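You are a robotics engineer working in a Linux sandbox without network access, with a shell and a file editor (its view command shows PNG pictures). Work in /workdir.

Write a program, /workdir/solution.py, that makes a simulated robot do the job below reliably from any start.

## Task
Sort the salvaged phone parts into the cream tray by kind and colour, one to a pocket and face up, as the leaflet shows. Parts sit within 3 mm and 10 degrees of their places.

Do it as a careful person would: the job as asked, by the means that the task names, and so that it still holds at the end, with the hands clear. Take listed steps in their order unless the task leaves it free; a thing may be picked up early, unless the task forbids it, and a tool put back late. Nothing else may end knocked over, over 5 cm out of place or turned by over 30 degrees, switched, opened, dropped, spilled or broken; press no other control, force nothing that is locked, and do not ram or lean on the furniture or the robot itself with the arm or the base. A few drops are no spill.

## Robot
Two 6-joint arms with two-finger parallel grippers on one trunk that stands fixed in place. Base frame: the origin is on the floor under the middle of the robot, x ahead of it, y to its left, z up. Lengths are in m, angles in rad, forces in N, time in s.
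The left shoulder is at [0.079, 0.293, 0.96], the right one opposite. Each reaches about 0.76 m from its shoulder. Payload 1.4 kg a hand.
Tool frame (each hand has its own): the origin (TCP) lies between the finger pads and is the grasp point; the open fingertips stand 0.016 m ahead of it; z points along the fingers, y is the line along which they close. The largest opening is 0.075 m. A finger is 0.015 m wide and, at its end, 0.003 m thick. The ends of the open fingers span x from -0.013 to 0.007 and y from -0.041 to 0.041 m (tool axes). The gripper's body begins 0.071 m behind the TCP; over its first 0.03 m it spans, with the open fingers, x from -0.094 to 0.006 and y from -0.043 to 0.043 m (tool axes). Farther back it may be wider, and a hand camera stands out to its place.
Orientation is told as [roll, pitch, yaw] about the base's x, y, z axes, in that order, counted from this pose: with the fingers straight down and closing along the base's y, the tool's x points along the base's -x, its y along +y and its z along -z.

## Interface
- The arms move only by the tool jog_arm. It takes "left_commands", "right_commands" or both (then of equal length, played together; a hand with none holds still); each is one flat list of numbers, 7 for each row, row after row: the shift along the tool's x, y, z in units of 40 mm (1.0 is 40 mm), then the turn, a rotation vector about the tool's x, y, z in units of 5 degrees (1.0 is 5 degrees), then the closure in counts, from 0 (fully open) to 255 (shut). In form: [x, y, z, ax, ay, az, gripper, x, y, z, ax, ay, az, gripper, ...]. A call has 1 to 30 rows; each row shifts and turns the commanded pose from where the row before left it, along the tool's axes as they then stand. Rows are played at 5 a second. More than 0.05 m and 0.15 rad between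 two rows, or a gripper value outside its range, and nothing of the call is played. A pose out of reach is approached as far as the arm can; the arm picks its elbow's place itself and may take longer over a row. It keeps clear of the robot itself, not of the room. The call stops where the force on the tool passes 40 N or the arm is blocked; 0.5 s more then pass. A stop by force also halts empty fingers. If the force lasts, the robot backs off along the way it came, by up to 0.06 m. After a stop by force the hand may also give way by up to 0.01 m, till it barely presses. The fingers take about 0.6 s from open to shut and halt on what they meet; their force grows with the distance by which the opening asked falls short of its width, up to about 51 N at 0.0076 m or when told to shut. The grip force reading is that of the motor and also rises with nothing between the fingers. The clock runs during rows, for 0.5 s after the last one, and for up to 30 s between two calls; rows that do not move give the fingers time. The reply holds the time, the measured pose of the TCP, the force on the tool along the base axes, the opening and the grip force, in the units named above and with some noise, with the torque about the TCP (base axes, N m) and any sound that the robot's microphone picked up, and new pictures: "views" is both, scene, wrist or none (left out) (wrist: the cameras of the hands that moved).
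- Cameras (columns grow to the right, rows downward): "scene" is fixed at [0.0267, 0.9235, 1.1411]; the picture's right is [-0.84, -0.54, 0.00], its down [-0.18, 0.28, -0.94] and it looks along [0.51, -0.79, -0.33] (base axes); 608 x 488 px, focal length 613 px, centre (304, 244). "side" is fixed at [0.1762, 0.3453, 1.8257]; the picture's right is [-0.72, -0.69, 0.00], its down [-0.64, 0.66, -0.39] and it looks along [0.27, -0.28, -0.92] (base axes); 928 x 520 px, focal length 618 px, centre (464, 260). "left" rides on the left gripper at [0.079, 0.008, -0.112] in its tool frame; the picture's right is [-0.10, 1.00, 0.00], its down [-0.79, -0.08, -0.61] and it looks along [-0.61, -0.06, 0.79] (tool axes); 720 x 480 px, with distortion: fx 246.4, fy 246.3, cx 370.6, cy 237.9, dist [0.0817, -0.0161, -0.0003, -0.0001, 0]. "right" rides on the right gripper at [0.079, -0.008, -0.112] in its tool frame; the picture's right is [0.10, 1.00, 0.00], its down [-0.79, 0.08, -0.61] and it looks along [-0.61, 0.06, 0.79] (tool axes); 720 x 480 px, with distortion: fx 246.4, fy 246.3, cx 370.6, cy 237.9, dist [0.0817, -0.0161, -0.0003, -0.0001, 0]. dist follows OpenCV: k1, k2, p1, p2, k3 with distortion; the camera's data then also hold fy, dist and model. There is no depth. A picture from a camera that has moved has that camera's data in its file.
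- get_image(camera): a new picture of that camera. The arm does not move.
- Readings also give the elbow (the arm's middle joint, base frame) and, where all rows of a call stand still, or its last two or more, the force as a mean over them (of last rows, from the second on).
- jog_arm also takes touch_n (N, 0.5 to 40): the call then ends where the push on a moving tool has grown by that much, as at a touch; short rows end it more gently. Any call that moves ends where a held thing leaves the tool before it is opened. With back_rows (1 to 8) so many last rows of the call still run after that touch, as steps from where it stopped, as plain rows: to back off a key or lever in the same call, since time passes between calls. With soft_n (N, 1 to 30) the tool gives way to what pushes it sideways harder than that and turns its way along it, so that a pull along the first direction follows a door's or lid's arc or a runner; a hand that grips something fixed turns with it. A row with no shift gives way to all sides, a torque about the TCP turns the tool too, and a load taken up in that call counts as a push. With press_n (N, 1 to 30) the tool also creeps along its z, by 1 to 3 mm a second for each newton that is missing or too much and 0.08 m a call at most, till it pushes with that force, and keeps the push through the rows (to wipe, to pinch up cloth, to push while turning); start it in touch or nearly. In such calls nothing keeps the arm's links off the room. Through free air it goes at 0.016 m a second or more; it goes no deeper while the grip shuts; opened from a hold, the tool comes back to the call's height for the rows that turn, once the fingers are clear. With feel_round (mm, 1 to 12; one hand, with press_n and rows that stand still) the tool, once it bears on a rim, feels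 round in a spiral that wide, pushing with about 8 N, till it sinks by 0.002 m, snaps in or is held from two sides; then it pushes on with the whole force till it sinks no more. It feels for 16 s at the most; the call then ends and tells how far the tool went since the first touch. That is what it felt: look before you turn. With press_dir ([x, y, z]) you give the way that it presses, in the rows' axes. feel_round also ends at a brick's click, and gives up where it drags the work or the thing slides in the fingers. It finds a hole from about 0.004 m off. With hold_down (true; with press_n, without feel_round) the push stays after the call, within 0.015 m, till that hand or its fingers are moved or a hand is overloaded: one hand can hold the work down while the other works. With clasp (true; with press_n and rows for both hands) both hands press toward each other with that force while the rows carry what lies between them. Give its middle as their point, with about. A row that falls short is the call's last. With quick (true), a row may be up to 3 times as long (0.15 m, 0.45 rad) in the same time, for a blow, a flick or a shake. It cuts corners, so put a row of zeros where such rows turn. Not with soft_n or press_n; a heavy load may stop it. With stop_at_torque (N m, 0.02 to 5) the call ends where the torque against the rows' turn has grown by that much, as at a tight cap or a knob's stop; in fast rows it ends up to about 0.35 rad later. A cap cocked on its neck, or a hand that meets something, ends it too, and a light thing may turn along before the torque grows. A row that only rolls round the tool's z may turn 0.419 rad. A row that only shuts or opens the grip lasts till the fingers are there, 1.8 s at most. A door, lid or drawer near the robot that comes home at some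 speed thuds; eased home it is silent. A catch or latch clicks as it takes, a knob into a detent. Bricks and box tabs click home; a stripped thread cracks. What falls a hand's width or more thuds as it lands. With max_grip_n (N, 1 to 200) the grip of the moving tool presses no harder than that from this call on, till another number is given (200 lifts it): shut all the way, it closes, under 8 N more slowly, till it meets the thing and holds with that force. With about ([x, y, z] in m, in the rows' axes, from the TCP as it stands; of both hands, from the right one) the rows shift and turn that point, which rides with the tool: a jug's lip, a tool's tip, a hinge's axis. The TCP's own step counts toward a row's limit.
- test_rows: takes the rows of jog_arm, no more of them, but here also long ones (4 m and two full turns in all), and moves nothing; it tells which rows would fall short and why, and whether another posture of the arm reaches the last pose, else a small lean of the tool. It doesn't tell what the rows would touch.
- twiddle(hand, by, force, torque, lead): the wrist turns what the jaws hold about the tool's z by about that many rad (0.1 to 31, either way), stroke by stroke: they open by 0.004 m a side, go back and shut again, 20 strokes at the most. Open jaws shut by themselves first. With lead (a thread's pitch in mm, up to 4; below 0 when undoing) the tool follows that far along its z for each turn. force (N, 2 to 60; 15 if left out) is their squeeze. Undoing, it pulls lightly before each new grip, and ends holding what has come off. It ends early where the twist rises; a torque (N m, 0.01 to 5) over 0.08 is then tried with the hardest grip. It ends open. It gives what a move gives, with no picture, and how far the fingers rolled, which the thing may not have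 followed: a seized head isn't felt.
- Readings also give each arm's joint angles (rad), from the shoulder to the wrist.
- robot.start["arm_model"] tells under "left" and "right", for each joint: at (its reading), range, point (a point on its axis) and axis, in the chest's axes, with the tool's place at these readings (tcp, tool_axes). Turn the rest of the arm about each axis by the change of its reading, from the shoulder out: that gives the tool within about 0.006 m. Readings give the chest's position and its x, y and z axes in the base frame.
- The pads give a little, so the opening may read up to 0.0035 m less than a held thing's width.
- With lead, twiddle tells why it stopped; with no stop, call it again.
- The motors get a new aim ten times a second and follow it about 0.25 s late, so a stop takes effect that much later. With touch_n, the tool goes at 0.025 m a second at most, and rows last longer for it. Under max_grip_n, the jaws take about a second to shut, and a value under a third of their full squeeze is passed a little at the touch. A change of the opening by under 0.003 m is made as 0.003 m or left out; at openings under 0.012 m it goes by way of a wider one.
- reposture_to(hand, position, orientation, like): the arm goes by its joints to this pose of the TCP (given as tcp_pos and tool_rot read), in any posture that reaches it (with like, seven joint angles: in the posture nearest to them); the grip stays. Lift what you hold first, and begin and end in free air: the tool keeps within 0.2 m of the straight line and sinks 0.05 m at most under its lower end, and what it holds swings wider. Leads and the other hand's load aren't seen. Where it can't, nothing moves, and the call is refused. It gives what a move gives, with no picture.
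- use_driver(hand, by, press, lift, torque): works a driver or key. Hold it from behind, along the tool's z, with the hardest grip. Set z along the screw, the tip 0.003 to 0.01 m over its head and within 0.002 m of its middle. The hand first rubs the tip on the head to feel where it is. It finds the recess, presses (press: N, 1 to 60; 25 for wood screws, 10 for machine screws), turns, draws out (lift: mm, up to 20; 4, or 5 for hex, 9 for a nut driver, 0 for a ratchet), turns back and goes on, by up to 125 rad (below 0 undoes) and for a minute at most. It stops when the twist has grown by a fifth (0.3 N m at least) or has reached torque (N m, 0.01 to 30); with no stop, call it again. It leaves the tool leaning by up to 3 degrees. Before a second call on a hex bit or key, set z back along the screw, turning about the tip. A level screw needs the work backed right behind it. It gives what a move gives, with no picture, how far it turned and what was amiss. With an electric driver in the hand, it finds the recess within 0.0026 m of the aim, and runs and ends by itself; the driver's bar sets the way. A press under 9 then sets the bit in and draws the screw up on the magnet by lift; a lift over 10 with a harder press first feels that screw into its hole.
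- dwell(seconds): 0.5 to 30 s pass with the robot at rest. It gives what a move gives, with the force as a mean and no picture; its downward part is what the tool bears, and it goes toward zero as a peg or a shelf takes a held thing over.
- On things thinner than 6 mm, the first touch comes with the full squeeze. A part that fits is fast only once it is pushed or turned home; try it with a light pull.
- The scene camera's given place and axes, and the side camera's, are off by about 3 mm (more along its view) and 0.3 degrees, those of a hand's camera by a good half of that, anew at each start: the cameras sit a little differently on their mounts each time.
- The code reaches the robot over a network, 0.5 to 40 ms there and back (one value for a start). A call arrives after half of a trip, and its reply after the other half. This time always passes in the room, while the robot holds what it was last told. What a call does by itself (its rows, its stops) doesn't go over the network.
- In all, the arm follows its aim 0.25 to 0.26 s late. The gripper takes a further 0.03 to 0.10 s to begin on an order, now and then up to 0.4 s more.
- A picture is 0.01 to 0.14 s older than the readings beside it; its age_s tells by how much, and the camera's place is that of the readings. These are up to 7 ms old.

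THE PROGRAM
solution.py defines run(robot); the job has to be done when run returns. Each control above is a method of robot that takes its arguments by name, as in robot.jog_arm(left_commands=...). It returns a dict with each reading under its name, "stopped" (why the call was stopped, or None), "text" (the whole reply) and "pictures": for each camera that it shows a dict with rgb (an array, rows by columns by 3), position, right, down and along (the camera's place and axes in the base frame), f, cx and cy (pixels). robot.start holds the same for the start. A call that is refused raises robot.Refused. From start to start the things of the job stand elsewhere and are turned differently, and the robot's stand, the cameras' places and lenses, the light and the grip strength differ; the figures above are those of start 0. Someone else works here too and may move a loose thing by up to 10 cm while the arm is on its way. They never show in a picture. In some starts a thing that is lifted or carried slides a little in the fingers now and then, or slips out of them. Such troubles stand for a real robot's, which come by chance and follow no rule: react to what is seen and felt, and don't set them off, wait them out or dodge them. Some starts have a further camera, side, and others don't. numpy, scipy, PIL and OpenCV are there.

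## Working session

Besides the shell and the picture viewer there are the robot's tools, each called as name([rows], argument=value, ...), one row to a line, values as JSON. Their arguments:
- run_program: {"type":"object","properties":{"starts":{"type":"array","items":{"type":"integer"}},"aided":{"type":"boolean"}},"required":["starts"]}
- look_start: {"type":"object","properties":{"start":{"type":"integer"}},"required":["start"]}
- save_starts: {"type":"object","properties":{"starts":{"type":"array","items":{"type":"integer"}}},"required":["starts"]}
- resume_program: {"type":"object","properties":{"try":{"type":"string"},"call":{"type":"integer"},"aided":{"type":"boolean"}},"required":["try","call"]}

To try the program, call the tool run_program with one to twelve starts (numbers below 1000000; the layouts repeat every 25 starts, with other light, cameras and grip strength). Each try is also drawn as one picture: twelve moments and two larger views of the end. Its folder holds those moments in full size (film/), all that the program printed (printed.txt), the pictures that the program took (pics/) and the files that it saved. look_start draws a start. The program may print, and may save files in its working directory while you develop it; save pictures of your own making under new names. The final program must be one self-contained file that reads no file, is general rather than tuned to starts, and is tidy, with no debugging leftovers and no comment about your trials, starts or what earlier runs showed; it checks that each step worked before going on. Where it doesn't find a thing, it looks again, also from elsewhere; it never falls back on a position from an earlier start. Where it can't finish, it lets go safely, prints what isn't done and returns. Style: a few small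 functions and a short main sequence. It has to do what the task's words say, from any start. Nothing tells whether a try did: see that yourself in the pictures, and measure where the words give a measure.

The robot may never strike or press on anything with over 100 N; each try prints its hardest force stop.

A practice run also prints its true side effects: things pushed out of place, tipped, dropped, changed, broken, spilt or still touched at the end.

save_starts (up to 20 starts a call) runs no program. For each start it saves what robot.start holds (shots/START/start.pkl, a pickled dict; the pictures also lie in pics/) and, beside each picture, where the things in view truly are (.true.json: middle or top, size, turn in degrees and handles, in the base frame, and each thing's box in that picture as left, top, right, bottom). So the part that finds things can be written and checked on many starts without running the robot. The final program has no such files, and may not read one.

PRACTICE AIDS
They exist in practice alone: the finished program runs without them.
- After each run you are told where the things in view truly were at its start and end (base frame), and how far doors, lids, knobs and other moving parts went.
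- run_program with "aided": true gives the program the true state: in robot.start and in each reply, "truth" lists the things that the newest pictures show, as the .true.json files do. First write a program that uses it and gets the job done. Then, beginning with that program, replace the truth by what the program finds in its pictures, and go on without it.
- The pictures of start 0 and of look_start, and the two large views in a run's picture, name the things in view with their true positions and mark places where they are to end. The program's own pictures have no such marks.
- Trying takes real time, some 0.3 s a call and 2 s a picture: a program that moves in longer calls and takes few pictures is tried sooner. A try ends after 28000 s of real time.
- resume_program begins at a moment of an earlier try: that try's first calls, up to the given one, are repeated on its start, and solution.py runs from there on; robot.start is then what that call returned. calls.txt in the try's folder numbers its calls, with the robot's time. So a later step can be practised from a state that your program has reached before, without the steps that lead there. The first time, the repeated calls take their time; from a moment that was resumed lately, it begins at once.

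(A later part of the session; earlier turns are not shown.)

```bash
cd /workdir/dev; cat p5_scene.py p6_plan.py
```

```text
# ---------------------------------------------------------------- what is known of the table

SURE, CLEAR = 0.25, 0.45  # degrees of trust in a sighting


def in_work_area(T):
    """Whether a place is near enough to the tray, and short of the leaflet with its pictures of parts."""
    x, y = T[:2, 3]
    return abs(y) < 0.5 and (x < 0.24 or abs(y) > 0.25)


class Scene:
    def __init__(self):
        self.tray, self.pockets = np.eye(4), [replace(pocket) for pocket in POCKETS]
        self.parts, self.dropped, self.examined, self.mats, self.surveys = [], [], [], {}, 0
        self.draw_ground()

    def draw_ground(self):
        self.ground = np.full(MAP, TABLE, np.float32)
        layers = [(poly, T, z) for T in self.mats.values() for poly, z in ((MAT, MAT_TOP), (RIBS[0], RIB_TOP), (RIBS[1], RIB_TOP))]
        layers += [(poly, self.tray, z) for poly, z in TERRACES] + [(poly, self.tray, 0.008) for poly in DIVIDERS]
        for pocket in self.pockets:
            x, y = np.array(pocket.kind.size[:2]) / 2
            layers += [(rect(-x - 3, x + 3, -y - 3, y + 3), pocket.T, WALL), (rect(-x - 1, x + 1, -y - 1, y + 1), pocket.T, 0)]
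            layers += [] if pocket.kind.tall else [(rect(-x - 4, x + 4, -7, 7), pocket.T, 0)]  # gaps for the fingers
        for poly, T, z in layers:
            paint(self.ground, poly, T, z)

    def height(self, p):
        return self.ground[cells(p)]

    def in_tray(self, T):
        return (abs((inv(self.tray) @ T)[:2, 3]) < RIM.max(0) * MM).all()

    def was_examined(self, part):
        return any(gap(part.T, T) < 0.03 for T in self.examined)

    def move_tray(self, T):
        for thing in self.pockets + [part for part in self.parts if self.in_tray(part.T)]:
            thing.T = T @ inv(self.tray) @ thing.T
        self.tray = T
        self.draw_ground()

    def locate(self, part, view, spread):
        in_pocket = any(gap(part.T, pocket.T) < 0.008 for pocket in self.pockets if part.like(pocket))
        enough = 0 if part.kind.tumbled else 0.5 if in_pocket else 0.7 if part.kind is MODULE else 0.55
        return locate(part, view, self.ground, spread, enough)

    def seated_unknown(self, view):
        """Parts that seem to lie in pockets that were taken for empty, as find_parts gives them."""
        pockets = [pocket for pocket in self.pockets if not self.filling(pocket) and view.shows_well(pocket)]
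        shares = [fit(pocket.edges, pocket.T, [view], RESTING, (5, 3, 2, 1.5))[1] for pocket in pockets]
        return [(replace(pocket, trust=share ** 2), share) for pocket, share in zip(pockets, shares) if share > 0.5]

    def hiding(self, part):
        """The known parts of which this may be only another sighting. A missing part that is clearly seen may also lie on a seated one."""
        loose, apart = self.loose(), 0.004 if part.trust > CLEAR else 0.031
        stray = self.lost(part) and part.trust > (CLEAR if part.colour == 'black' else SURE)
        return [other for other in self.parts if other.hides(part) and (not stray or other in loose or other.like(part) and gap(other.T, part.T) < apart)]

    def sightings(self, view):
        """What a picture seems to show. Once the table has been seen, the sorts that are missing are looked for harder."""
        lost = {str(pocket): pocket for pocket in POCKETS if self.surveys and self.lost(pocket)}.values()
        yield from self.seated_unknown(view) + find_parts(view, self.ground, {sort.kind.name for sort in lost})
        loose = self.loose()
        known = [(part.outline(1), raised(part.T, part.kind.face * MM)) for part in self.parts if part.trust > CLEAR or part not in loose]
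        known += [(pocket.kind.mark[:, :2] / MM * 1.2, pocket.T) for pocket in self.pockets]
        for sort in lost:
            yield from find_strays(view, self.ground, sort, known) if not sort.kind.tall else ()

    def notice(self, view):
        """Adds the parts in a picture. Of two in one place the better sighting stays, and of each sort only the best are taken as sure."""
        for part, score in self.sightings(view):
            if in_work_area(part.T) and all(other.trust < part.trust for other in self.hiding(part)):
                part.T, share = self.locate(part, view, 0.001)
                part.colour, part.trust = colour_of(part.kind, part.T, view), share * max(score, share)
                least = CLEAR if part.kind in (BOARD_BACK, BEZEL_BACK) else SURE if self.was_examined(part) else 0.15
                if part.colour and view.shows_well(part) and part.trust > least:
                    self.parts.append(part)
        for part in sorted(self.forget(lambda part: True), key=lambda part: -part.trust):
            if not self.hiding(part):
                part.trust = part.trust if self.missing(part) else min(part.trust, SURE)
                self.parts.append(part)

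    def forget(self, which):
        gone = list(filter(which, self.loose()))
        self.parts = [part for part in self.parts if part not in gone]
        return gone

    def heights(self, without):
        """The ground with the other parts on it."""
        heights = self.ground.copy()
        for part in self.parts:
            if part is not without and part.trust > SURE:
                top = apply(part.T, part.layer(part.kind.size[2]))
                np.maximum.at(heights, cells(top), top[:, 2].astype(np.float32))
        return heights

    def rooms(self, T):
        """How far beside a part the fingers may come down. In the tray they must not get outside a pocket's walls."""
        return (0.002,) if self.in_tray(T) else (0.005, 0.003)

    def under_rim(self, part):
        return part.T[2, 3] < TABLE + 0.003 and self.height(apply(part.T, part.layer(0, 1))).max() > 0.009

    def way_out(self, part):
        """A short level shift that takes a part away from the higher things round it, if there are any."""
        near = part.layer(0, 8) @ part.T[:3, :3].T
        higher = np.maximum(self.heights(part)[cells(near + part.T[:3, 3])] - part.T[2, 3] - 0.002, 0)
        return -0.012 * unit(higher @ near * [1, 1, 0])

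    def filling(self, pocket):
        return next((part for part in self.parts if part.trust > SURE and part.fills(pocket)), None)

    def missing(self, part):
        """How many parts of this sort are not known for sure."""
        return sum(map(part.like, POCKETS)) - sum(other.like(part) and other.trust > SURE for other in self.parts)

    def was_dropped(self, part):
        return any(map(part.like, self.dropped))

    def lost(self, part):
        """Whether a part of this sort is missing, or has not been seen clearly since it was dropped."""
        return self.missing(part) or self.was_dropped(part) and any(other.like(part) and SURE < other.trust < CLEAR for other in self.loose())

    def loose(self):
        seated = [self.filling(pocket) for pocket in self.pockets]
        return [part for part in self.parts if part not in seated]

    def in_the_way(self, part, pocket):
        """A loose part that lies on this part or its pocket, or close beside them and higher."""
        return next((other for other in self.loose() if other is not part and other.trust > SURE and (
            other.touches(pocket, 6) or other.touches(part, 6) and other.top > part.top + 0.0015)), None)

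    def cover(self):
        """A module on or beside a rib, where it might lie on another part."""
        modules = [part for part in self.loose() if part.kind.tall and part.trust > SURE and not self.in_tray(part.T)
                   and np.isclose(self.height(apply(part.T, part.layer(0, 12))), RIB_TOP).any()]
        return max(modules, key=lambda part: part.T[2, 3], default=None)

    def landmarks(self):
        pairs = [(self.filling(pocket), pocket) for pocket in self.pockets]
        return np.vstack([placed(part.T, part.edges[::3]) if part else placed(pocket.T, pocket.kind.mark) for part, pocket in pairs])

    def dark_patches(self):
        """The outlines of the labels and parts in the pockets, in the tray's frame."""
        shapes = [pocket.kind.tinted if self.filling(pocket) else pocket.kind.mark[:, :2] / MM for pocket in self.pockets]
        return [shape + pocket.T[:2, 3] / MM for shape, pocket in zip(shapes, POCKETS)]


# ---------------------------------------------------------------- choosing grips

HOVER = 0.03
HEMMED_IN = 5  # the price of a grip at which the fingers would close above a module
LEANS = np.radians([-27, -20, -12, 0, 8, 16, 22, 27, 32, 36, 39, 43, 50])
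PAD = np.array([(0.007 - u * (0.015 + 0.022 * t), 0, 0.016 - 0.001 * u - 0.029 * t)
                for u in np.linspace(0, 1, 31) for t in np.linspace(0, 0.4, 25)])  # the end of a finger's pad, in the tool's frame
SLIDES = np.array(sorted(range(-18, 19, 3), key=abs)) * MM  # how far off the gripping point a part may be taken
RESTS = sorted(product((-0.155, -0.1, -0.03), np.arange(-0.36, 0.4, 0.035)), key=lambda p: abs(p[1]) + 2 * p[0])  # where parts may wait


@dataclass
class Grip:
    arm: Arm
    kind: Kind
    lean: float
    quarter: int  # quarter turns of the hand against the part
    skew: float = 0  # a further turn, which the part takes up as the fingers close

    @property
    def width(self):
        return self.kind.size[1 - self.quarter % 2] * MM

    @property
    def span(self):
        return self.width * (np.cos(self.skew) + abs(np.sin(self.skew)))

    @cached_property
    def footing(self):
        """The hand's pose with the middle of what the slanting fingertips touch at the origin, and half the length of that."""
        H = hand([0, 0, 0], 0, self.lean)
        x, _, z = apply(H, PAD).T
        touching = x[z < z.min() + (3 if self.kind.tall else 2.5) * MM]
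        return pose([-(touching.min() + touching.max()) / 2, 0, -z.min()]) @ H, np.ptp(touching) / 2

    def on(self, T, slide=0):
        """The hand's pose on a part at T."""
        kind, across = self.kind, self.quarter % 2
        if T[2, 2] > (0.93 if kind.tall else 0.97):
            middle = np.array([0, 0, kind.size[2] * MM / 2])
            T = level(apply(T, middle) - middle, heading(T))
        point = level(np.r_[kind.grip_at, 0] * np.eye(3)[across] * MM, self.quarter * np.pi / 2 + self.skew)
        return T @ point @ pose([slide, 0, kind.tips[0] * MM]) @ self.footing[0]

    def headroom(self, heights, H, room):
        """The least height of the hand and its camera over what lies under them, as these close from room beside the part."""
        t, u, v = np.meshgrid([0, 0.06, 0.15, 0.3, 0.5, 0.8], np.linspace(0, 1, 12), np.linspace(0, 1, 7))
        x, y = 0.008 - u * (0.017 + 0.022 * t), self.span / 2 + 0.001 + v * (room + 0.003 + 0.0055 * t)
        P = apply(H, np.vstack([np.stack([x, side * y, 0.016 - 0.03 * t], -1).reshape(-1, 3) for side in (1, -1)]))
        P = np.vstack([P, apply(H, BELLY), apply(H, CAMERA) + np.c_[disc(0.02), np.full(16, -0.016)]])
        return (P[:, 2] - heights[cells(P)]).min()

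    def around(self, T, heights, rooms):
        """For picking a part up: a price, the hand's pose, how far what lies there holds the hand up, and the room beside each finger."""
        best, farthest = (np.inf,), max(0.004, self.kind.flats[self.quarter % 2] * MM + self.footing[1] - 0.004)
        for slide, room in product(SLIDES[abs(SLIDES) < farthest], rooms):
            price = 150 * (0.005 - room) + 100 * abs(slide) + (abs(slide) > 0.004)
            if price < best[0]:
                H = self.on(T, slide)
                lift = max(0, -self.headroom(heights, H, room))
                too_high = max(0, apply(inv(T) @ raised(H, lift), PAD)[:, 2].min() - self.kind.tips[1] * MM)
                price += 100 * lift + 1000 * too_high + 3 * (too_high > 0.0007)
                best = min(best, (price, H, lift, room), key=lambda option: option[0])
        return best


def hovering(H):
    """The pose over H in which the fingers are clear of everything and the camera has a fair view of what lies under them."""
    return raised(H, max(0, HOVER - apply(H, np.vstack([PAD, BELLY]))[:, 2].min(), 0.1 - apply(H, CAMERA)[2]))


def grips(arms, kind, T, surroundings=None, across=False, exact=False):
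    """The grips with which a part can be set down at T or, given its surroundings, picked up there, with their prices."""
    found, skews = {}, (0, -0.5, 0.5) if surroundings and kind in (MODULE, MODULE_BACK) else (0,)
    for arm, lean, quarter, skew in product(arms, LEANS, range(0, 4, 1 if across or kind.symmetry > 1 else 2), skews):
        grip = Grip(arm, kind, lean, quarter, skew)
        H = grip.on(T)
        if (strain := arm.strain(H)) < np.inf and arm.strain(hovering(H)) < np.inf:
            key = arm, lean, quarter * (kind.symmetry == 1)
            price = lean ** 2 / 2 + 0.4 * (lean < 0) + (3 + 6 * exact) * max(0, lean - 0.62) + 3 * (exact and lean > kind.steepest)
            price += strain + 0.1 * arm.parked + key[2] % 2 + 5 * abs(skew)
            if surroundings:
                face_on = unit(apply(hovering(H), CAMERA) - T[:3, 3]) @ T[:3, 2]
                price += grip.around(T, *surroundings)[0] + 20 * (H[:3, 1] @ T[:3, 2]) ** 2 + 12 * H[2, 1] ** 2 + 10 * max(0, 0.55 - face_on)
            found[key] = min(found.get(key, (np.inf,)), (price, grip), key=lambda f: f[0])
    return found


def link(picks, places):
    """The cheapest way to carry a part: its price, and the grips as they stand to the part at the two ends."""
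    ways = [(picks[key][0] + places[key][0], picks[key][1], places[key][1]) for key in picks if key in places]
    return min(ways, key=lambda way: way[0], default=(np.inf, None, None))


def free_rests(heights):
    """Level places with room around them, on the table or a mat."""
    around = (np.c_[disc(0.034, n=60), np.zeros(60)] * np.linspace(0, 1, 12)[:, None, None]).reshape(-1, 3)
    grounds = [(p, heights[cells(around + [*p, 0])]) for p in RESTS]
    return [pose([*p, z[0]]) for p, z in grounds if np.ptp(z) < MM and z[0] < -2 * MM]


def turning_over(arms, kind):
    """The grips that let a tumbled part go once it has been taken with the greatest lean: a module a quarter turn on, a flat part beyond upright."""
    return {(arm, LEANS[-1], 0): (0, Grip(arm, kind, -0.65 if kind.tall else -0.92, 0)) for arm in arms}


def plan(arms, scene, part, pocket):
    """The next move toward a pocket, or aside if that is None: two grips and where it ends. Where one grip won't do, it ends on the table."""
    kind, heights = part.kind, scene.heights(part)
    here = heights, scene.rooms(part.T)
    across = kind.symmetry == 1 and min((price for price, _ in grips(arms, kind, part.T, here).values()), default=np.inf) > 2.5
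    picks, places = grips(arms, kind, part.T, here, across), {}
    if pocket:
        places = turning_over(arms, kind) if kind.tumbled else grips(arms, kind, pocket.T, exact=True)
    best = *link(picks, places), pocket
    rests = [T for T in free_rests(heights) if gap(T, part.T) > 0.03 and (pocket or abs(T[1, 3]) > 0.07)]
    fair = max(3.5, 3 + min((price for price, _ in picks.values()), default=np.inf))
    for tried, rest in enumerate(sorted(rests, key=lambda T: 0 if pocket else gap(T, part.T) + T[0, 3])[:8]):
        if best[0] <= fair + tried:
            break
        for yaw in np.radians(range(0, 360 // kind.symmetry, 45)):
            spot = replace(part, T=rest @ level([0, 0, 0], yaw))
            there = grips(arms, kind, spot.T, (heights, scene.rooms(spot.T)) if kind.tumbled else None, across)
            price, *first = link(picks, there)
            best = min(best, (price + (link(there, places)[0] + 0.5 if pocket else 0), *first, spot), key=lambda way: way[0])
    return best[1:]
```

```bash
cd /workdir/dev; cat p1_geometry.py p3_tray.py
```

```text
"""Sorts the phone parts into the tray. All places are told from the middle of the tray's floor, where it is first seen."""
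from copy import copy
from dataclasses import dataclass, replace
from functools import cached_property
from itertools import islice, product

import cv2
import numpy as np
from scipy.optimize import linprog
from scipy.spatial.transform import Rotation

MM = 1e-3
norm, inv = np.linalg.norm, np.linalg.inv


# ---------------------------------------------------------------- geometry

def unit(v):
    return v / (norm(v, axis=-1, keepdims=True) + 1e-12)


def turn(v):
    return Rotation.from_rotvec(v).as_matrix()


def pose(p, R=np.eye(3)):
    T = np.eye(4)
    T[:3, :3], T[:3, 3] = R, p
    return T


def level(p, yaw=0.0):
    return pose(p, turn([0, 0, yaw]))


def heading(T):
    return np.arctan2(-T[0, 1], T[1, 1])


def flattened(T, z=0):
    return level([*T[:2, 3], z], heading(T))


def apply(T, P):
    return P @ T[:3, :3].T + T[:3, 3]


def moved(T, d):
    return pose(T[:3, 3] + d[:3], turn(d[3:]) @ T[:3, :3])


def raised(T, dz):
    return pose([0, 0, dz]) @ T


def diff(A, B):
    return np.r_[(A - B)[:3, 3], Rotation.from_matrix(A[:3, :3] @ B[:3, :3].T).as_rotvec()]


def gap(A, B):
    return norm((A - B)[:2, 3])


def rect(x0, x1, y0, y1):
    return np.array([(x0, y0), (x1, y0), (x1, y1), (x0, y1)], float)


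def disc(r, x=0, y=0, n=16):
    a = (np.arange(n) + 0.5) * 2 * np.pi / n
    return np.c_[x + r * np.cos(a), y + r * np.sin(a)]


def rounded(x, y, r):
    corners = disc(r, n=24)
    return corners + np.sign(corners) * [x - r, y - r]


def edges(poly, z, inside=(0, 0, 0), depth=0, style=0, step=2.0):
    """Edge points of a polygon in mm: place, tangent, depth of the side below, style, and how the colour inside differs, if known."""
    rows = []
    for a, b, step in zip(poly, np.roll(poly, -1, 0), np.resize(step, len(poly))):
        n = max(1, int(norm(b - a) / step))
        rows += [[*(a + (b - a) * (i + 0.5) / n) * MM, z * MM, *(b - a) / norm(b - a), 0, depth * MM, style, *inside] for i in range(n)]
    return np.array(rows)


def placed(T, E):
    return np.c_[apply(T, E[:, :3]), E[:, 3:6] @ T[:3, :3].T, E[:, 6:]]


def cells(P):
    """The index of points in a map of the whole table."""
    return tuple(np.clip(np.rint(P[..., :2] / MM).astype(int) + np.array(MAP) // 2, 0, np.array(MAP) - 1).T)


def paint(canvas, poly, T, value):
    """Fills a polygon (mm, in the frame T) on a map with a pixel for each mm and the origin at its middle."""
    xy = (poly @ T[:2, :2].T + T[:2, 3] / MM + np.array(canvas.shape) // 2)[:, ::-1]
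    return cv2.fillPoly(canvas, [(xy * 16).round().astype(np.int32)], float(value), shift=4)


# ---------------------------------------------------------------- the things on the table (sizes in mm)

@dataclass(eq=False)
class Kind:
    name: str
    size: tuple
    edges: np.ndarray
    mark: np.ndarray  # the edges of what is printed in its pocket
    face: float  # the height of the face that is looked for, with its tinted shape, the holes in that, and spots to take its colour from
    tinted: np.ndarray
    holes: tuple
    spots: np.ndarray
    hues: dict = None  # log red / green and log blue / green
    symmetry: int = 1
    grip_at: tuple = (0, 0)  # where to take it by its ends, and by its sides
    flats: tuple = (7, 7)  # half the length of the faces there
    tips: tuple = (-2.5, 0.8)  # the best and the greatest height of the fingertips over its underside
    tumbled: bool = False
    steepest: float = 0.7  # the greatest lean of the hand at which its place between the fingers is seen well

    @property
    def tall(self):
        return self.size[2] > 5


PLATE = np.array([(-11.5, -19.8), (-8.5, -22), (2, -22), (2, -12), (11.5, -12), (11.5, 3.7), (8, 3.7), (8, 15), (3, 15), (3, 22), (-11.5, 22)])
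SHIELD, PORT = rect(-10.6, -2.3, 13.8, 21.7), rect(-11.5, -4.1, -4.5, 4.5)
WINDOW, RECESS, FRAME = rect(-5.4, 5.4, -15.4, 1.2), rect(-5.4, 5.4, 3.3, 15.6), rounded(16, 16, 8.2)
LINE, FACING, DYED = 1, 2, 3  # styles of edge: a printed line, one that shows only from its own side, the end of the part's own colour
DARK, LIGHT, GOLD, LENS, ORANGE = (-0.6, -0.6, -0.5), (0.6, 0.6, 0.5), (0.9, 0.4, -0.3), (-0.3, 0.3, 1.1), (0.75, 0, -0.75)
DYES = {'red': (0.91, 0.27, 0.32), 'yellow': (0.77, 0.59, 0.24), 'purple': (0.6, 0.39, 0.7)}
BOARD = Kind('board', (23, 44, 3.2),
             np.vstack([edges(PLATE, 0.7, DARK, 0.7), edges(SHIELD, 2.9), edges(PORT, 3.1),
                        edges(disc(2.2, -7.4, -9.5, 8), 2.2, GOLD), edges(rect(7.9, 9.5, -8.3, 2.3), 2.4, GOLD, step=2.5)]),
             edges(rect(-5.72, 5.72, -10.95, 10.95), 0, DARK, step=3.7), 1, PLATE, (SHIELD, PORT),
             np.array([*product((2, 4), range(-9, 14, 3)), *product((-6, -8), (7, 9, 11))]),
             {'blue': (-0.38, 0.3), 'green': (-0.5, -0.48), 'black': (0.02, -0.04)}, grip_at=(-3.5, -4), flats=(5, 7))
HOLDER = Kind('holder', (15, 36, 2),
              np.vstack([edges(rect(-7.3, 7.3, -18, 18), 1.5, depth=1.5, style=DYED, step=[1.2, 2.5]),
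                         edges(WINDOW[::-1], 1.5, depth=1.5, style=DYED, step=[1.5, 2.5]), edges(rect(-4.5, 4.5, -15.4, -13), 1, DARK, step=[1.5, 2.5])[7:13]]),
              edges(rect(-3.8, 3.8, -8.95, 8.95), 0, DARK, step=3.5), 1.5, rect(-7.3, 7.3, -18, 18), (WINDOW,),
              np.array([*product((-6, 6), range(-16, 17, 4)), *product((-3, 0, 3), (-16.7, 3, 9, 16))]), {'red': (1.02, 0.1), 'yellow': (0.21, -0.72), 'purple': (0.34, 0.5)}, flats=(7, 18))
BEZEL = Kind('bezel', (32, 32, 3),
             np.vstack([edges(FRAME, 2.3, depth=2.3), edges(disc(9.5, n=24), 3, DARK), edges(disc(3.7, n=10), 3, LENS)]),
             edges(disc(7.44), 0, style=LINE), 3, disc(9.5), (), disc(13.5), symmetry=4, steepest=0.6)
MODULE = Kind('module', (14, 14, 7.5),
              np.vstack([edges(rect(-6.9, 6.9, -6.9, 6.9), 6, depth=6), edges(rect(-6.4, 6.4, -6.4, 6.4), 6, LIGHT, style=FACING),
                         edges(rect(-7, 7, -7, 7), 0.8, -np.array(GOLD), style=FACING), edges(disc(4.7), 7.3, DARK), edges(disc(2.1, n=10), 7.3, LENS)]),
              edges(disc(2.8), 0, style=LINE), 7.2, disc(1.9), (), disc(6.2), symmetry=4, tips=(2.5, 4), steepest=0.5)
BODY, STRIPE, BASE = rect(-2.6, 3.6, -6.5, 6.5), rect(2.5, 4.4, -6.9, 6.9), rect(-7, 7, -7, 7)
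ON_ITS_SIDE = Kind('module', (7.5, 14, 14),
                   np.vstack([edges(BODY, 13.5, depth=13, step=[1.5, 2]), edges(STRIPE, 13.8, ORANGE, step=1.5),
                              [[*corner * MM, z * MM, 0, 0, 1, 0, 0, 0, 0, 0] for corner in BODY for z in (2.5, 5.5, 8.5, 11.5)]]),
                   None, 13.7, rect(3, 4, -7, 7), (), disc(5) * [0, 1], grip_at=(-2, 0), flats=(3, 7), tips=(2, 6), tumbled=True)
MODULE_BACK = Kind('module', (14, 14, 7.5), np.vstack([edges(BASE, 7.5), edges(BASE * 0.95, 7, DARK, 5.5, FACING)]),
                   None, 7.5, BASE, (), disc(5), symmetry=4, tips=(2, 3.5), tumbled=True)
BOARD_BACK = replace(BOARD, edges=edges(PLATE[::-1] * [1, -1], 3.1, DARK, 0.7), face=3.1, tinted=PLATE * [1, -1], holes=(),
                     spots=BOARD.spots * [1, -1], grip_at=(-3.5, 4), tumbled=True)
BEZEL_BACK = replace(BEZEL, edges=edges(FRAME, 3, depth=2.3), tinted=FRAME, tumbled=True)
HOLDER_BACK = replace(HOLDER, tumbled=True)


@dataclass(eq=False)
class Part:
    """A part where it lies, or as a pocket is to hold it. T is the middle of its underside."""
    kind: Kind
    colour: str
    T: np.ndarray
    trust: float = 1

    def __str__(self):
        return f'{self.colour} {self.kind.name}' if self.kind.hues else self.kind.name

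    @property
    def edges(self):
        E = self.kind.edges.copy()
        E[E[:, 7] == DYED, 8:] = DYES.get(self.colour, 0)
        return E

    @property
    def top(self):
        return apply(self.T, np.array([0, 0, self.kind.size[2] * MM]))[2]

    def outline(self, margin=0):
        x, y = np.array(self.kind.size[:2]) / 2 + margin
        return rounded(x, y, 2 + margin + 6 * (self.kind.name == 'bezel'))

    def layer(self, z, margin=0, step=0.7):
        """A grid of points over the part, z mm above its underside."""
        x, y = (np.linspace(-half, half, int(2 * half / step) + 2) for half in np.array(self.kind.size[:2]) / 2 + margin)
        return np.stack(np.meshgrid(x, y, z), -1).reshape(-1, 3) * MM

    def touches(self, other, margin):
        a, b = ((part.outline(margin / 2) @ part.T[:2, :2].T + part.T[:2, 3] / MM).astype(np.float32) for part in (self, other))
        return cv2.intersectConvexConvex(a, b)[0] > 0

    def like(self, other):
        return self.kind.name == other.kind.name and self.colour == other.colour

    def fills(self, pocket):
        twist = abs((heading(inv(pocket.T) @ self.T) * self.kind.symmetry + np.pi) % (2 * np.pi) - np.pi) / self.kind.symmetry
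        face_up = self.T[2, 2] > 0.997 and not self.kind.tumbled
        return self.like(pocket) and face_up and twist < 0.16 and gap(self.T, pocket.T) < 0.0021 and self.T[2, 3] < 0.0014

    def hides(self, other):
        """Whether other is only another sighting of this part, or of a piece of it."""
        if other.kind.tall:
            return gap(self.T, other.T) < 0.013 and (self.kind.tall or other.trust < self.trust / 2)
        return gap(self.T, other.T) < (0.012 if other.trust > 0.7 * self.trust else 0.031) and (not self.kind.tall or other.kind is BEZEL)


POCKETS = [Part(kind, colour, pose([x * MM, y * MM, 0])) for kind, colour, x, y in (
    [(BOARD, c, x, y) for c, y in (('blue', 100.3), ('green', 0), ('black', -100.3)) for x in (86.9, 47.8)]
    + [(HOLDER, c, x, y) for c, x in (('red', -7.35), ('yellow', -42.45), ('purple', -77.55)) for y in (-65.2, -124.35)]
    + [(BEZEL, 'black', x, y) for x in (-17.4, -68.55) for y in (43.1, -3.05)]
    + [(MODULE, 'black', x, y) for x in (-17.4, -68.55) for y in (135.5, 97.3)])]
TABLE, MAT_TOP, RIB_TOP, WALL = -7 * MM, -4 * MM, 3 * MM, 3 * MM
MAP = (641, 1201)
RIM, FLOOR = rounded(114.5, 173.5, 30), rounded(102, 160, 18)
TERRACES = [(RIM, 0.01)] + [(rounded(103 + 1.5 * k, 161 + 1.5 * k, 14 + 3 * k), 0.0027 * k) for k in (3, 2, 1, 0)]  # the tray's sloping wall
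DIVIDERS = [rect(18, 24.5, -165, 165), rect(-108, 20, 70, 76.5), rect(-108, 20, -35.5, -29)]
MAT, RIBS = rounded(160, 95, 12), [rect(-148, 156, y - 9, y + 9) for y in (-46, 46)]


LABELS = {'blue': (-1.1, -0.6, -0.1), 'green': (-1, -0.4, -1), 'black': (-1.4, -1.3, -1.2),
          'red': (-0.2, -1.3, -1.1), 'yellow': (0, -0.2, -0.8), 'purple': (-0.5, -0.9, -0.1)}
CREAM = (1.06, 1, 0.9)
MARKS = np.vstack([placed(pocket.T, pocket.kind.mark) for pocket in POCKETS])


def find_tray(view):
    """The tray's pose in a picture, from its coloured labels, or None."""
    tint = np.log((view.img + 8) / (cv2.medianBlur(view.lens['rgb'], 41) + 8.0))
    count, blobs, stats, centres = cv2.connectedComponentsWithStats((tint.min(2) < -0.45) * view.free)
    pairs = []
    for i in range(1, count):
        if 15 < stats[i, 4] < 1500:
            colour = np.median(tint[blobs == i], 0)
            name = max(LABELS, key=lambda c: colour @ LABELS[c] / norm(LABELS[c]))
            pairs += [(*pocket.T[:3, 3], *centres[i]) for pocket in POCKETS[:12] if pocket.colour == name]
    if len(pairs) < 10:
        return None
    P, uv = np.hsplit(np.array(pairs), [3])
    K = np.array([[view.lens['f'], 0, view.lens['cx']], [0, view.lens['fy'], view.lens['cy']], [0, 0, 1]])
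    dist, dice, best = np.array(view.lens['dist']), np.random.default_rng(0), (4, None)
    rays = np.insert(cv2.undistortPoints(uv[:, None].copy(), K, dist)[:, 0], 2, 1, 1) @ view.T[:3, :3].T
    shifts = -rays * view.T[2, 3] / rays[:, 2:] - P  # true pairs of a label and a blob put the tray in about the same place
    groups = [np.flatnonzero(norm(shifts - shift, axis=1) < 0.035) for shift in shifts]
    for pick in (dice.choice(group, 3, replace=False) for group in groups if len(group) > 4 for _ in range(60)):
        for r, t in zip(*cv2.solveP3P(P[pick], uv[pick], K, dist, cv2.SOLVEPNP_AP3P)[1:]):
            T = view.T @ pose(t.ravel(), turn(np.nan_to_num(r.ravel())))
            if np.trace(T[:3, :3]) > 2.88 and abs(T[2, 3]) < 0.1:
                best = max(best, (np.exp(-((view.pixels(apply(T, P)) - uv) ** 2).sum(1) / 9).sum(), T), key=lambda b: b[0])
    if best[1] is not None:
        T, share, _ = fit(MARKS, best[1], [view], [0.002] * 3 + [0.01] * 3, (6, 3, 2, 1.5))
        return T if share > 0.55 else None


def white_balance(view):
    """The factors for red, green and blue that give the tray's floor its true colour."""
    floor = np.mgrid[-0.09:0.09:0.005, -0.15:0.15:0.005, 0:1].reshape(3, -1).T
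    colour = np.median(sample(view.img, view.pixels(floor[None, view.shows(floor)]))[0], 0)
    return np.array(CREAM) * colour[1] / colour


def refind_tray(view, tray, pockets, landmarks):
    """The pose of a tray that has been shifted, from the dark labels and parts on its floor, or None."""
    img, valid = view.from_above(tray[:3, 3], (441, 561))
    brightness = np.log(img.min(2) + 25)
    feature = np.where(valid, np.minimum(brightness - cv2.medianBlur(np.uint8(brightness * 40), 61) / 40, 0), 0)
    yaws = heading(tray) + np.radians(np.arange(-36, 37, 3))
    for T, _ in matches(feature, np.ones_like(valid), FLOOR, pockets, yaws, 0.02)[:3]:
        T, share, _ = fit(placed(inv(tray), landmarks), pose(tray[:3, 3]) @ T, [view], [0.003, 0.003, 0.001, 0.005, 0.005, 0.025], (12, 5, 3, 2, 1.5))
        if share > 0.48 and view.shows(placed(T @ inv(tray), landmarks)).sum() > 80:
            return flattened(T)
```

```bash
cd /workdir/dev; cat p4_arm.py log.py; cat sm.sh nt.sh
```

```text
# ---------------------------------------------------------------- arms

JOINTS = [0, 1, 3, 4, 5, 6]
DOWN = np.diag([-1.0, 1.0, -1.0])
TIP, CAMERA = np.array([0.007, 0, 0.016]), np.array([0.079, 0, -0.112])  # the fingers' foremost corner and the camera, in the tool's frame
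BELLY = np.array([(-0.092 * t - 0.008, y, 0.015 - 0.083 * t) for t in np.linspace(0.5, 1, 10) for y in np.linspace(-0.045, 0.045, 15)])  # lowest in a backward lean
BULK = np.array([(x, y, z) for x, z in ((0.06, -0.15), (-0.1, -0.1)) for y in (-0.02, 0.02)])  # what comes nearest to the trunk
TRUNK, WIDE, GRIP_FORCE = 0.2, 0.075, 12
LAG, SAG = np.array([4.5, 18.5, 8.5, 6, 7, 7]) / 1000, np.array([0, 4, 0, 1, 0, 0]) / 1000  # how far friction and weight keep each joint off its aim
SCATTER, BACKLASH = np.array([2, 3, 4.5, 3, 2.5, 2]) / 1000, 0.0033
# An arm's reading errors: six joint offsets, the hand's pose on the wrist, the size of the backlash, the place of the base.
ERROR_SIGMA = np.r_[[0.015] * 6, [0.005] * 3, [0.04] * 3, 0.4, 0.2, 0.2, 0.005]
FOUND = 0.42  # the share of a model's edges that must agree with a picture
MODEL_NOISE = np.diag(np.square([0.0008] * 3 + [0.0035] * 3))


def hand(tip, yaw=0.0, lean=0.0):
    """The tool's pose with the fingertips at tip, pointing down and, by lean, ahead."""
    R = turn([0, 0, yaw]) @ turn([0, -lean, 0]) @ DOWN
    return pose(np.asarray(tip) - R @ TIP, R)


def hindmost(T):
    return apply(T, BULK)[:, 0].min()


class Arm:
    """One arm. It learns from its camera where the hand truly is, and allows for friction when it moves."""

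    def __init__(self, robot, side):
        self.robot, self.side, self.sign = robot, side, 1 if side == 'left' else -1
        model = robot.start['arm_model'][side]
        chest = pose(robot.start['chest position'], Rotation.from_matrix(np.array(robot.start['chest axes']).T).as_matrix())
        self.zero, self.limits = np.array(model['at'])[JOINTS], np.array(model['range'])[JOINTS]
        self.points, self.axes = apply(chest, np.array(model['point'])[JOINTS]), np.array(model['axis'])[JOINTS] @ chest[:3, :3].T
        self.axes /= norm(self.axes, axis=1, keepdims=True)
        self.tool = chest @ pose(model['tcp'], Rotation.from_matrix(np.array(model['tool_axes']).T).as_matrix())
        self.errors, self.doubt = np.r_[np.zeros(15), -0.727], np.diag(ERROR_SIGMA ** 2)
        self.fix, self.slack, self.opening, self.q, self.parked = np.eye(4), 0.0, WIDE, self.zero, False
        self.read(robot.start)
        self.aim, self.steps, self.urge, self.mishaps, self.balance = self.q, 0, np.zeros(6), [], 1
        self.mount = self.given_mount = inv(self.forward(self.q)[0]) @ View(robot.start['pictures'][side]).T

    def forward(self, q):
        T, axes, points = np.eye(4), [], []
        for R, axis, point in zip(turn(self.axes * (q - self.zero)[:, None]), self.axes, self.points):
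            axes.append(T[:3, :3] @ axis)
            points.append(apply(T, point))
            T = T @ pose(point - R @ point, R)
        T = T @ self.tool
        return T, np.hstack([np.cross(axes, T[:3, 3] - points), axes]).T

    def model(self, q, slack, errors):
        T, J = self.forward(q + errors[:6] + np.eye(6)[0] * slack * (1 + errors[12]))
        return pose(errors[13:]) @ T @ moved(np.eye(4), errors[6:12]), J

    def true(self, q):
        T, J = self.model(q, self.slack, self.errors)
        return self.fix @ T, J

    @property
    def T(self):
        return self.true(self.q)[0]

    @property
    def base(self):
        return self.errors[13:]

    def solve(self, T, place, q):
        for _ in range(15):
            F, J = place(q)
            e = diff(T, F)
            if abs(e).max() < 2e-5:
                return q
            d = np.linalg.solve(J.T @ J + 1e-6 * np.eye(6), J.T @ e)
            q = np.clip(q + d / max(1, abs(d).max() / 0.7), *self.limits.T)

    def joints(self, T, margin=0.015):
        """The readings at which the hand is truly at T with the elbow bent, as a straight arm sways. None if out of reach."""
        dx, dy = (T[:3, 3] - self.base - self.points[0])[:2]
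        azimuth = np.arctan2(dy, dx)
        roll = (heading(T) - azimuth + np.pi) % (2 * np.pi) - np.pi
        q = self.solve(T, self.true, np.array([-azimuth * self.sign, 0.8, 1.4, 0.5, 1.57, roll * self.sign]))
        if q is not None and q[2] > 0.42 + 2 * margin and (abs(q - self.limits.mean(1)) < np.ptp(self.limits, axis=1) / 2 - margin).all():
            return q

    def strain(self, T):
        """How awkward a pose is: infinite near the leaflet, table or trunk and out of reach, and higher where something went wrong before."""
        beyond = apply(T, TIP)[0] - 0.055
        near_leaflet = abs(T[1, 3]) < 0.25 and np.arcsin(T[0, 2]) < min(0.53, max(9 * beyond, 4 * beyond) - 0.02)
        near_table = T[2, 0] < -0.78 or apply(T, BELLY[-15:])[:, 2].min() < 0.018
        near_trunk = hindmost(T) - self.base[0] < TRUNK
        if near_leaflet or near_table or near_trunk or (q := self.joints(T, 0.12)) is None:
            return np.inf
        limits = (abs(2 * (q - self.limits.mean(1)) / np.ptp(self.limits, axis=1)) ** 4).sum() / 2
        return limits + 0.25 / (q[2] - 0.4) + sum(np.exp(-norm(diff(T, M) * [20, 20, 0, 4, 4, 4]) ** 2) for M in self.mishaps)

    def read(self, reply):
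        T = pose(reply[self.side + '_tcp_pos'], Rotation.from_euler('xyz', reply[self.side + '_tool_rot']).as_matrix() @ DOWN)
        q = np.array(reply[self.side + '_joint angles'])[JOINTS]
        F, J = self.forward(q)
        weights = np.array([20, 20, 20, 4, 4, 4])
        q = q + np.linalg.lstsq(np.vstack([J * weights[:, None], np.eye(6)]), np.r_[diff(T, F) * weights, np.zeros(6)], rcond=None)[0]
        self.slack = np.clip(self.slack + self.q[0] - q[0], -BACKLASH, BACKLASH)
        self.q, self.width = q, reply[self.side + '_grip_width']

    def jog(self, steps, **options):
        rows = [float(v) for step in steps for v in (*step, 255 * (1 - self.opening / WIDE))]
        reply = self.robot.jog_arm(**{self.side + '_commands': rows}, views='none', **options)
        self.read(reply)
        if halted := reply['stopped'] or 'out of reach' in reply['text']:
            self.aim, self.steps = self.q, 0
        return not halted

    def drive(self, aim):
        """Takes the commanded pose to that of the joint angles aim, with an even rise or fall and clear of the trunk. False if the arm was halted."""
        A, *rough, B = (self.forward(q)[0] for q in np.linspace(self.aim, aim, 7))
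        n = int(max(6 * max(map(gap, [A] + rough, rough + [B])) / 0.035, abs(A - B)[2, 3] / 0.012, abs(aim - self.aim).sum() / 0.14)) + 1
        path = [self.forward(q)[0] for q in np.linspace(self.aim, aim, n + 1)]
        least = min(TRUNK + 0.005, hindmost(A), hindmost(B))
        path = [pose([max(0, least - hindmost(T)), 0, z - T[2, 3]]) @ T for T, z in zip(path, np.linspace(A[2, 3], B[2, 3], n + 1))]
        steps = [diff(inv(a) @ b, np.eye(4)) / ([0.04] * 3 + [np.radians(5)] * 3) for a, b in zip(path, path[1:] + [B])]
        self.aim = aim
        return all(self.jog(steps[i:i + 30]) for i in range(0, len(steps), 30))

    def step(self, change):
        """Turns the joints by change, allowing for their friction, and learns from the result where the robot's own aim lies."""
        way, before = np.sign(change) * (abs(change) > 0.001), self.q
        urge = np.maximum(self.urge * way, 0)
        if not self.drive(self.q + change + way * (LAG + urge) - SAG):
            return False
        turned = (self.q - before) * way > 0.001
        self.steps, self.urge = self.steps + 1, way * np.minimum(urge + 0.003, 0.018) * ~turned
        self.aim = self.aim + turned * np.clip(self.q + way * LAG - SAG - self.aim, -0.02, 0.02) * max(0.12, 1 / (self.steps + 0.5))
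        return True

    def miss(self, T):
        """From the fingertips' pose to theirs at T."""
        return diff(T @ pose(TIP), self.T @ pose(TIP))

    def go(self, T, within=0.008, tries=4):
        if gap(T, self.T) > 0.05:
            self.fix = np.eye(4)
        for _ in range(tries):
            q = self.joints(T)
            if q is None or not self.step(q - self.q):
                return False
            if norm(self.miss(T)[:3]) < within:
                return True
        return False

    def settle(self, T, within, depth, tries=16):
        """Creeps up on T, to within so much sideways and in height. As a joint that turns stops a little off, it turns few of them."""
        weights = 1 / np.array([within, within, depth, 0.05, 0.05, 0.045])
        if norm(self.miss(T)[3:]) > 0.12:
            self.go(raised(T, 0.01))
        for leeway in np.linspace(1, 1.7, tries):
            F, J = self.true(self.q)
            miss = self.miss(T) * weights
            if max(norm(miss[:2]), *abs(miss[2:])) < leeway:
                return True
            J = np.vstack([J[:3] + np.cross(J[3:].T, F[:3, :3] @ TIP).T, J[3:]]) * weights[:, None]
            changes = [np.linalg.pinv(J * used) @ miss * used for used in list(product((0, 1), repeat=6))[1:]]
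            if not self.step(min(changes, key=lambda d: norm(miss - J @ d) ** 2 + norm(J * (SCATTER * (d != 0) + 0.1 * abs(d))) ** 2 / 2)):
                break
        return False

    def shut(self):
        self.opening = 0
        self.jog([np.zeros(6)], max_grip_n=GRIP_FORCE)

    def open(self, by):
        self.opening = min(self.width + by, WIDE)
        self.jog([np.zeros(6)])

    def reckoned(self, view):
        return self.model(view.q, view.slack, self.errors)[0]

    def look(self):
        view = View(self.robot.get_image(camera=self.side)['pictures'][self.side], self.mount, self.width, self.balance)
        q = self.solve(view.T @ inv(self.given_mount), self.forward, self.q)
        view.q, view.slack = self.q if q is None else q, self.slack
        view.T = self.fix @ self.reckoned(view) @ self.mount
        return view

    def find_fingers(self, view):
        """Sets where the camera sits on the hand, from the outlines of the open fingers."""
        bare = View(view.lens)
        bare.T = self.given_mount
        T, share, _ = fit(finger_edges(self.width), np.eye(4), [bare], [0.002] * 3 + [0.003] * 3, (9, 3, 2, 1.5))
        if share > 0.6:
            view.T = view.T @ inv(self.mount) @ inv(T) @ self.given_mount
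            self.mount = inv(T) @ self.given_mount
        return share > 0.6

    def sight(self, view, landmarks):
        """The hand's pose by the landmarks in a picture, the share of them that agree (None if few are in sight) and the information."""
        centre, steepness = pose((view.T @ inv(self.mount))[:3, 3]), view.steepness(landmarks[:, :3]) * view.shows(landmarks)
        landmarks = landmarks[steepness > np.clip(np.sort(steepness)[-80], 0.25, 0.4)]
        if len(landmarks) < 40:
            return None, None, None
        near, far = (fit(placed(inv(centre), landmarks), centre, [view], np.repeat([0.0025, 0.008], 3) * spread, (*reaches, 5, 3, 2, 1.5))
                     for spread, reaches in ((1, [12]), (2, [20, 8])))
        T, share, H = far if far[1] > max(near[1] + 0.15, 0.5 if len(landmarks) > 100 else 0.65) else near
        return centre @ inv(T) @ view.T @ inv(self.mount), share, H

    def learn(self, view, seen, H):
        """Updates the reading errors from a picture that showed the hand's pose with information H. False if they can't explain it."""
        noise, errors = inv(H + np.eye(6)) + MODEL_NOISE, self.errors
        for _ in range(4):
            F = self.model(view.q, view.slack, errors)[0]
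            J = np.array([diff(self.model(view.q, view.slack, errors + d)[0], F) * 1e5 for d in np.eye(16) * 1e-5]).T
            surprise, weight = diff(seen, F) + J @ (errors - self.errors), inv(J @ self.doubt @ J.T + noise)
            gain = self.doubt @ J.T @ weight
            before, errors = errors, self.errors + gain @ surprise
            if abs(errors - before).max() < 0.005:
                break
        if surprise @ weight @ surprise > 40:
            return False
        self.errors, self.doubt = errors, self.doubt - gain @ J @ self.doubt
        return True

    def adopt(self, view, seen, H):
        """Takes the hand's pose from a picture, as far as that tells it better than the readings."""
        F = self.reckoned(view)
        T = moved(F, np.linalg.solve(H + inv(MODEL_NOISE) / 2, H @ diff(seen, F)))
        view.T, self.fix = T @ self.mount, T @ inv(F)


# ================================================================ development wrapper
import pickle, sys, time
np.set_printoptions(precision=1,suppress=True,linewidth=200)
class Cut(Exception): pass
class Recorder:
    def __init__(s,robot):
        s.r=robot;s.start=robot.start;s.Refused=robot.Refused;s.log=[];s.views=[];s.notes=open('notes.txt','w');s.scenes=[];s.locs=[];s.hands=[]
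    def __getattr__(s,name):
        def call(**k):
            if len(s.log)>2200: raise Cut()
            o=getattr(s.r,name)(**k)
            s.log.append((name,k,{**o,'pictures':{c:{a:b for a,b in p.items() if a!='rgb'} for c,p in o.get('pictures',{}).items()}}))
            if o.get("stopped"): note('   STOPPED',str(o['stopped'])[:150])
            elif 'sound' in o['text'] or 'heard' in o['text']: note('   SOUND',[l for l in o['text'].split('\n') if 'sound' in l or 'heard' in l])
            return o
        return call
    def save(s):
        pickle.dump((s.start,s.log),open('log.pkl','wb'))
        pickle.dump([(i,a.side,a.mount,w,v.T,getattr(v,'share',0),n) for i,a,w,v,n in s.views],open('views.pkl','wb'));pickle.dump({a.side:a.balance for i,a,w,v,n in s.views},open('wb.pkl','wb'))
        pickle.dump((s.locs,s.hands),open('locs.pkl','wb'));pickle.dump(s.scenes,open('scenes.pkl','wb'));s.notes.close()
REC=None
def note(*a): print(len(REC.log),*a,file=REC.notes,flush=True)
def mm(T,O=np.eye(4)): return diff(T,O)*1e3
def wrap(owner,name):
    def deco(f):
        g=globals() if owner is None else None
        old=g[name] if g else getattr(owner,name)
        new=lambda *a,**k:f(old,*a,**k)
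        g.__setitem__(name,new) if g else setattr(owner,name,new)
    return deco
class Light: pass
def kn(k): return 'side' if k is ON_ITS_SIDE else 'down' if k is MODULE_BACK else k.name+'_back'*k.tumbled
@wrap(Arm,'look')
def _(old,a):
    r=REC
    for k,e in enumerate(r.views[:-30]):
        if isinstance(e[3],View): l=Light();l.T=e[3].T;l.share=getattr(e[3],'share',0);r.views[k]=(*e[:3],l,e[4])
    v=old(a);v.i=len(r.log)-1;v.share=None
    r.views.append((v.i,a,a.width,v,sys._getframe(3).f_code.co_name));return v
@wrap(Arm,'sight')
def _(old,a,v,L):
    o=old(a,v,L);v.share=o[1] and round(float(o[1]),2);v.jump='' if o[0] is None else mm(o[0],a.reckoned(v))[:3];return o
@wrap(Scene,'move_tray')
def _(old,s,T):
    note('TRAY MOVED',mm(T));old(s,T)
@wrap(None,'refind_tray')
def _(old,*a):
    t=time.time();o=old(*a);note('   refind',o is not None,'share',a[0].share,round(time.time()-t,1),'s view',a[0].i);return o
@wrap(None,'observe')
def _(old,a,s):
    v=old(a,s)
    if sys._getframe(2).f_code.co_name=='place': note('   obs',v.share,v.jump)
    return v
@wrap(Arm,'settle')
def _(old,a,T,*p,**k):
    n=len(REC.log);o=old(a,T,*p,**k);note('   settle',o,len(REC.log)-n,-a.miss(T)*1e3);return o
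@wrap(Arm,'go')
def _(old,a,T,*p,**k):
    o=old(a,T,*p,**k)
    if sys._getframe(2).f_code.co_name=='draw_out': note('   DRAW go',-a.miss(T)[:3]*1e3,apply(a.T,TIP)*1e3,REC.log[-1][2][a.side+'_wrist_force'])
    if not o: note('   go failed',a.joints(T) is None,-a.miss(T)*1e3)
    return o
@wrap(Arm,'shut')
def _(old,a):
    old(a);note('   shut',round(a.width*1e3,1),'tip',apply(a.T,TIP)*1e3)
@wrap(None,'locate')
def _(old,part,v,*p):
    kind,T=part.kind,part.T;S,s=old(part,v,*p)
    if sys._getframe(3).f_code.co_name=='notice': return S,s
    REC.locs.append((v.i,kn(kind),part.colour,T,p[1],S,s));note('   locate',kn(kind),colour_of(kind,S,v),'share',round(s,2),'moved',mm(S,T)[[0,1,2,5]],'z',round(S[2,3]*1e3,1),'tilt',round(np.degrees(np.arccos(min(1,S[2,2]))),1),'| loc',v.share,v.jump,'view',v.i);return S,s
_fit=fit
@wrap(None,'fit')
def _(old,*a):
    global FITS
    FITS=FITS[-4:]+[old(*a)];return FITS[-1]
FITS=[]
@wrap(None,'in_hand')
def _(old,part,g,v,guess):
    REC.hands.append((v.i,kn(part.kind),part.colour,guess))
    try: return old(part,g,v,guess)
    finally: note('   in hand',mm(FITS[-2][0],guess),round(FITS[-2][1],2),'wide',mm(FITS[-1][0],guess)[[0,2,4]],round(FITS[-1][1],2),'view',v.i)
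@wrap(None,'plan')
def _(old,arms,scene,part,goal):
    t=time.time();o=a,b,end=old(arms,scene,part,goal)
    note('PLAN',kn(part.kind) if part.kind.tumbled else part,mm(part.T),round(part.trust,2),a and (a.arm.side,round(np.degrees(a.lean)),a.quarter,b.quarter,a.skew),'to',end is not None and mm(end.T)[[0,1,5]],'s',round(time.time()-t,1))
    REC.scenes.append((len(REC.log),dict(scene.mats),scene.tray,[(kn(p.kind),p.colour,p.T,p.trust) for p in scene.parts]));return o
@wrap(None,'let_go')
def _(old,scene,part,arm,held):
    T=arm.T@held;g=min(scene.pockets,key=lambda p:gap(p.T,T))
    if scene.in_tray(T): note('   RELEASE',part,mm(T,g.T),'tip z',round(apply(arm.T,TIP)[2]*1e3,1))
    old(scene,part,arm,held)
@wrap(None,'place')
def _(old,scene,part,grip,held,goal):
    old(scene,part,grip,held,goal);note('   LIES',part,mm(part.T,goal.T),scene.in_tray(goal.T) and ('seated' if part not in scene.loose() else 'NOT SEATED'))
@wrap(None,'need')
def _(old,c,t):
    if not c: note('FAILED',t)
    old(c,t)
@wrap(None,'survey')
def _(old,arm,scene):
    note('SURVEY',arm.side);old(arm,scene)
    note('   mats',{k:mm(T)[[0,1,5]] for k,T in scene.mats.items()})
    for p in scene.loose():
        if p.T[1,3]*arm.sign>-.03 and p.trust>.15: note('   seen',kn(p.kind) if p.kind.tumbled else p,mm(p.T),round(p.trust,2))
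@wrap(None,'examine')
def _(old,arms,scene,T):
    note('EXAMINE',mm(T)[:3]);V=old(arms,scene,T)
    for p in scene.parts:
        if gap(p.T,T)<.04 or gap(p.T,T)<.12 and p.trust>SURE and p in scene.loose(): note('   there',kn(p.kind) if p.kind.tumbled else p,mm(p.T),round(p.trust,2),p not in scene.loose())
    return V
@wrap(None,'shows_recess')
def _(old,v,h):
    o=old(v,h);note('   RECESS',h,o,unit(apply(inv(h.T),v.T[:3,3]))*100,'view',v.i);return o
@wrap(None,'sits_well')
def _(old,scene,k,V):
    o=old(scene,k,V);f=max(FITS,key=lambda f:f[1])
    note('   sits',k,'WELL' if o else 'BADLY',mm(f[0],k.T),round(f[1],2))
    return o
@wrap(None,'check_tray')
def _(old,arms,scene):
    note('CHECK');old(arms,scene)
    for k in scene.pockets:
        p=min(scene.parts,key=lambda p:gap(p.T,k.T));note('   FINAL',k,p,mm(p.T,k.T),round(p.trust,2),p.fills(k))
    note('   base',[(a.side,a.base*1e3,a.errors[0]*1e3) for a in arms])
@wrap(None,'run')
def _(old,robot):
    global REC
    REC=Recorder(robot);t=time.time()
    try: old(REC)
    except Cut: print('CUT')
    finally: note('END',round(time.time()-t),'s');REC.save()
@wrap(None,'draw_out')
def _(old,scene,part,grip):
    T=part.T;note('DRAW',mm(T)[:3],scene.way_out(part)*1e3);old(scene,part,grip);note('   DRAWN',mm(part.T,T))
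#!/bin/sh
# short summary
for d in /workdir/runs/$1; do echo "== $d"; grep "FAILED\|STOPPED\|SOUND\|NOT SEATED\|TRAY MOVED\|SURVEY\|EXAMINE\|CHECK\|END\|settle False\|go failed\|FINAL.*False" $d/notes.txt | sed 's/  */ /g; s/\[ /[/g' | cut -c1-110 | head -${2:-40}; done
#!/bin/sh
# usage: nt.sh run [from] [to]
grep -v "   seen\|settle True" /workdir/runs/$1/notes.txt | sed 's/  */ /g; s/\[ /[/g' | awk -v a=${2:-0} -v b=${3:-99999} '$1>=a && $1<=b' | cut -c1-150
```

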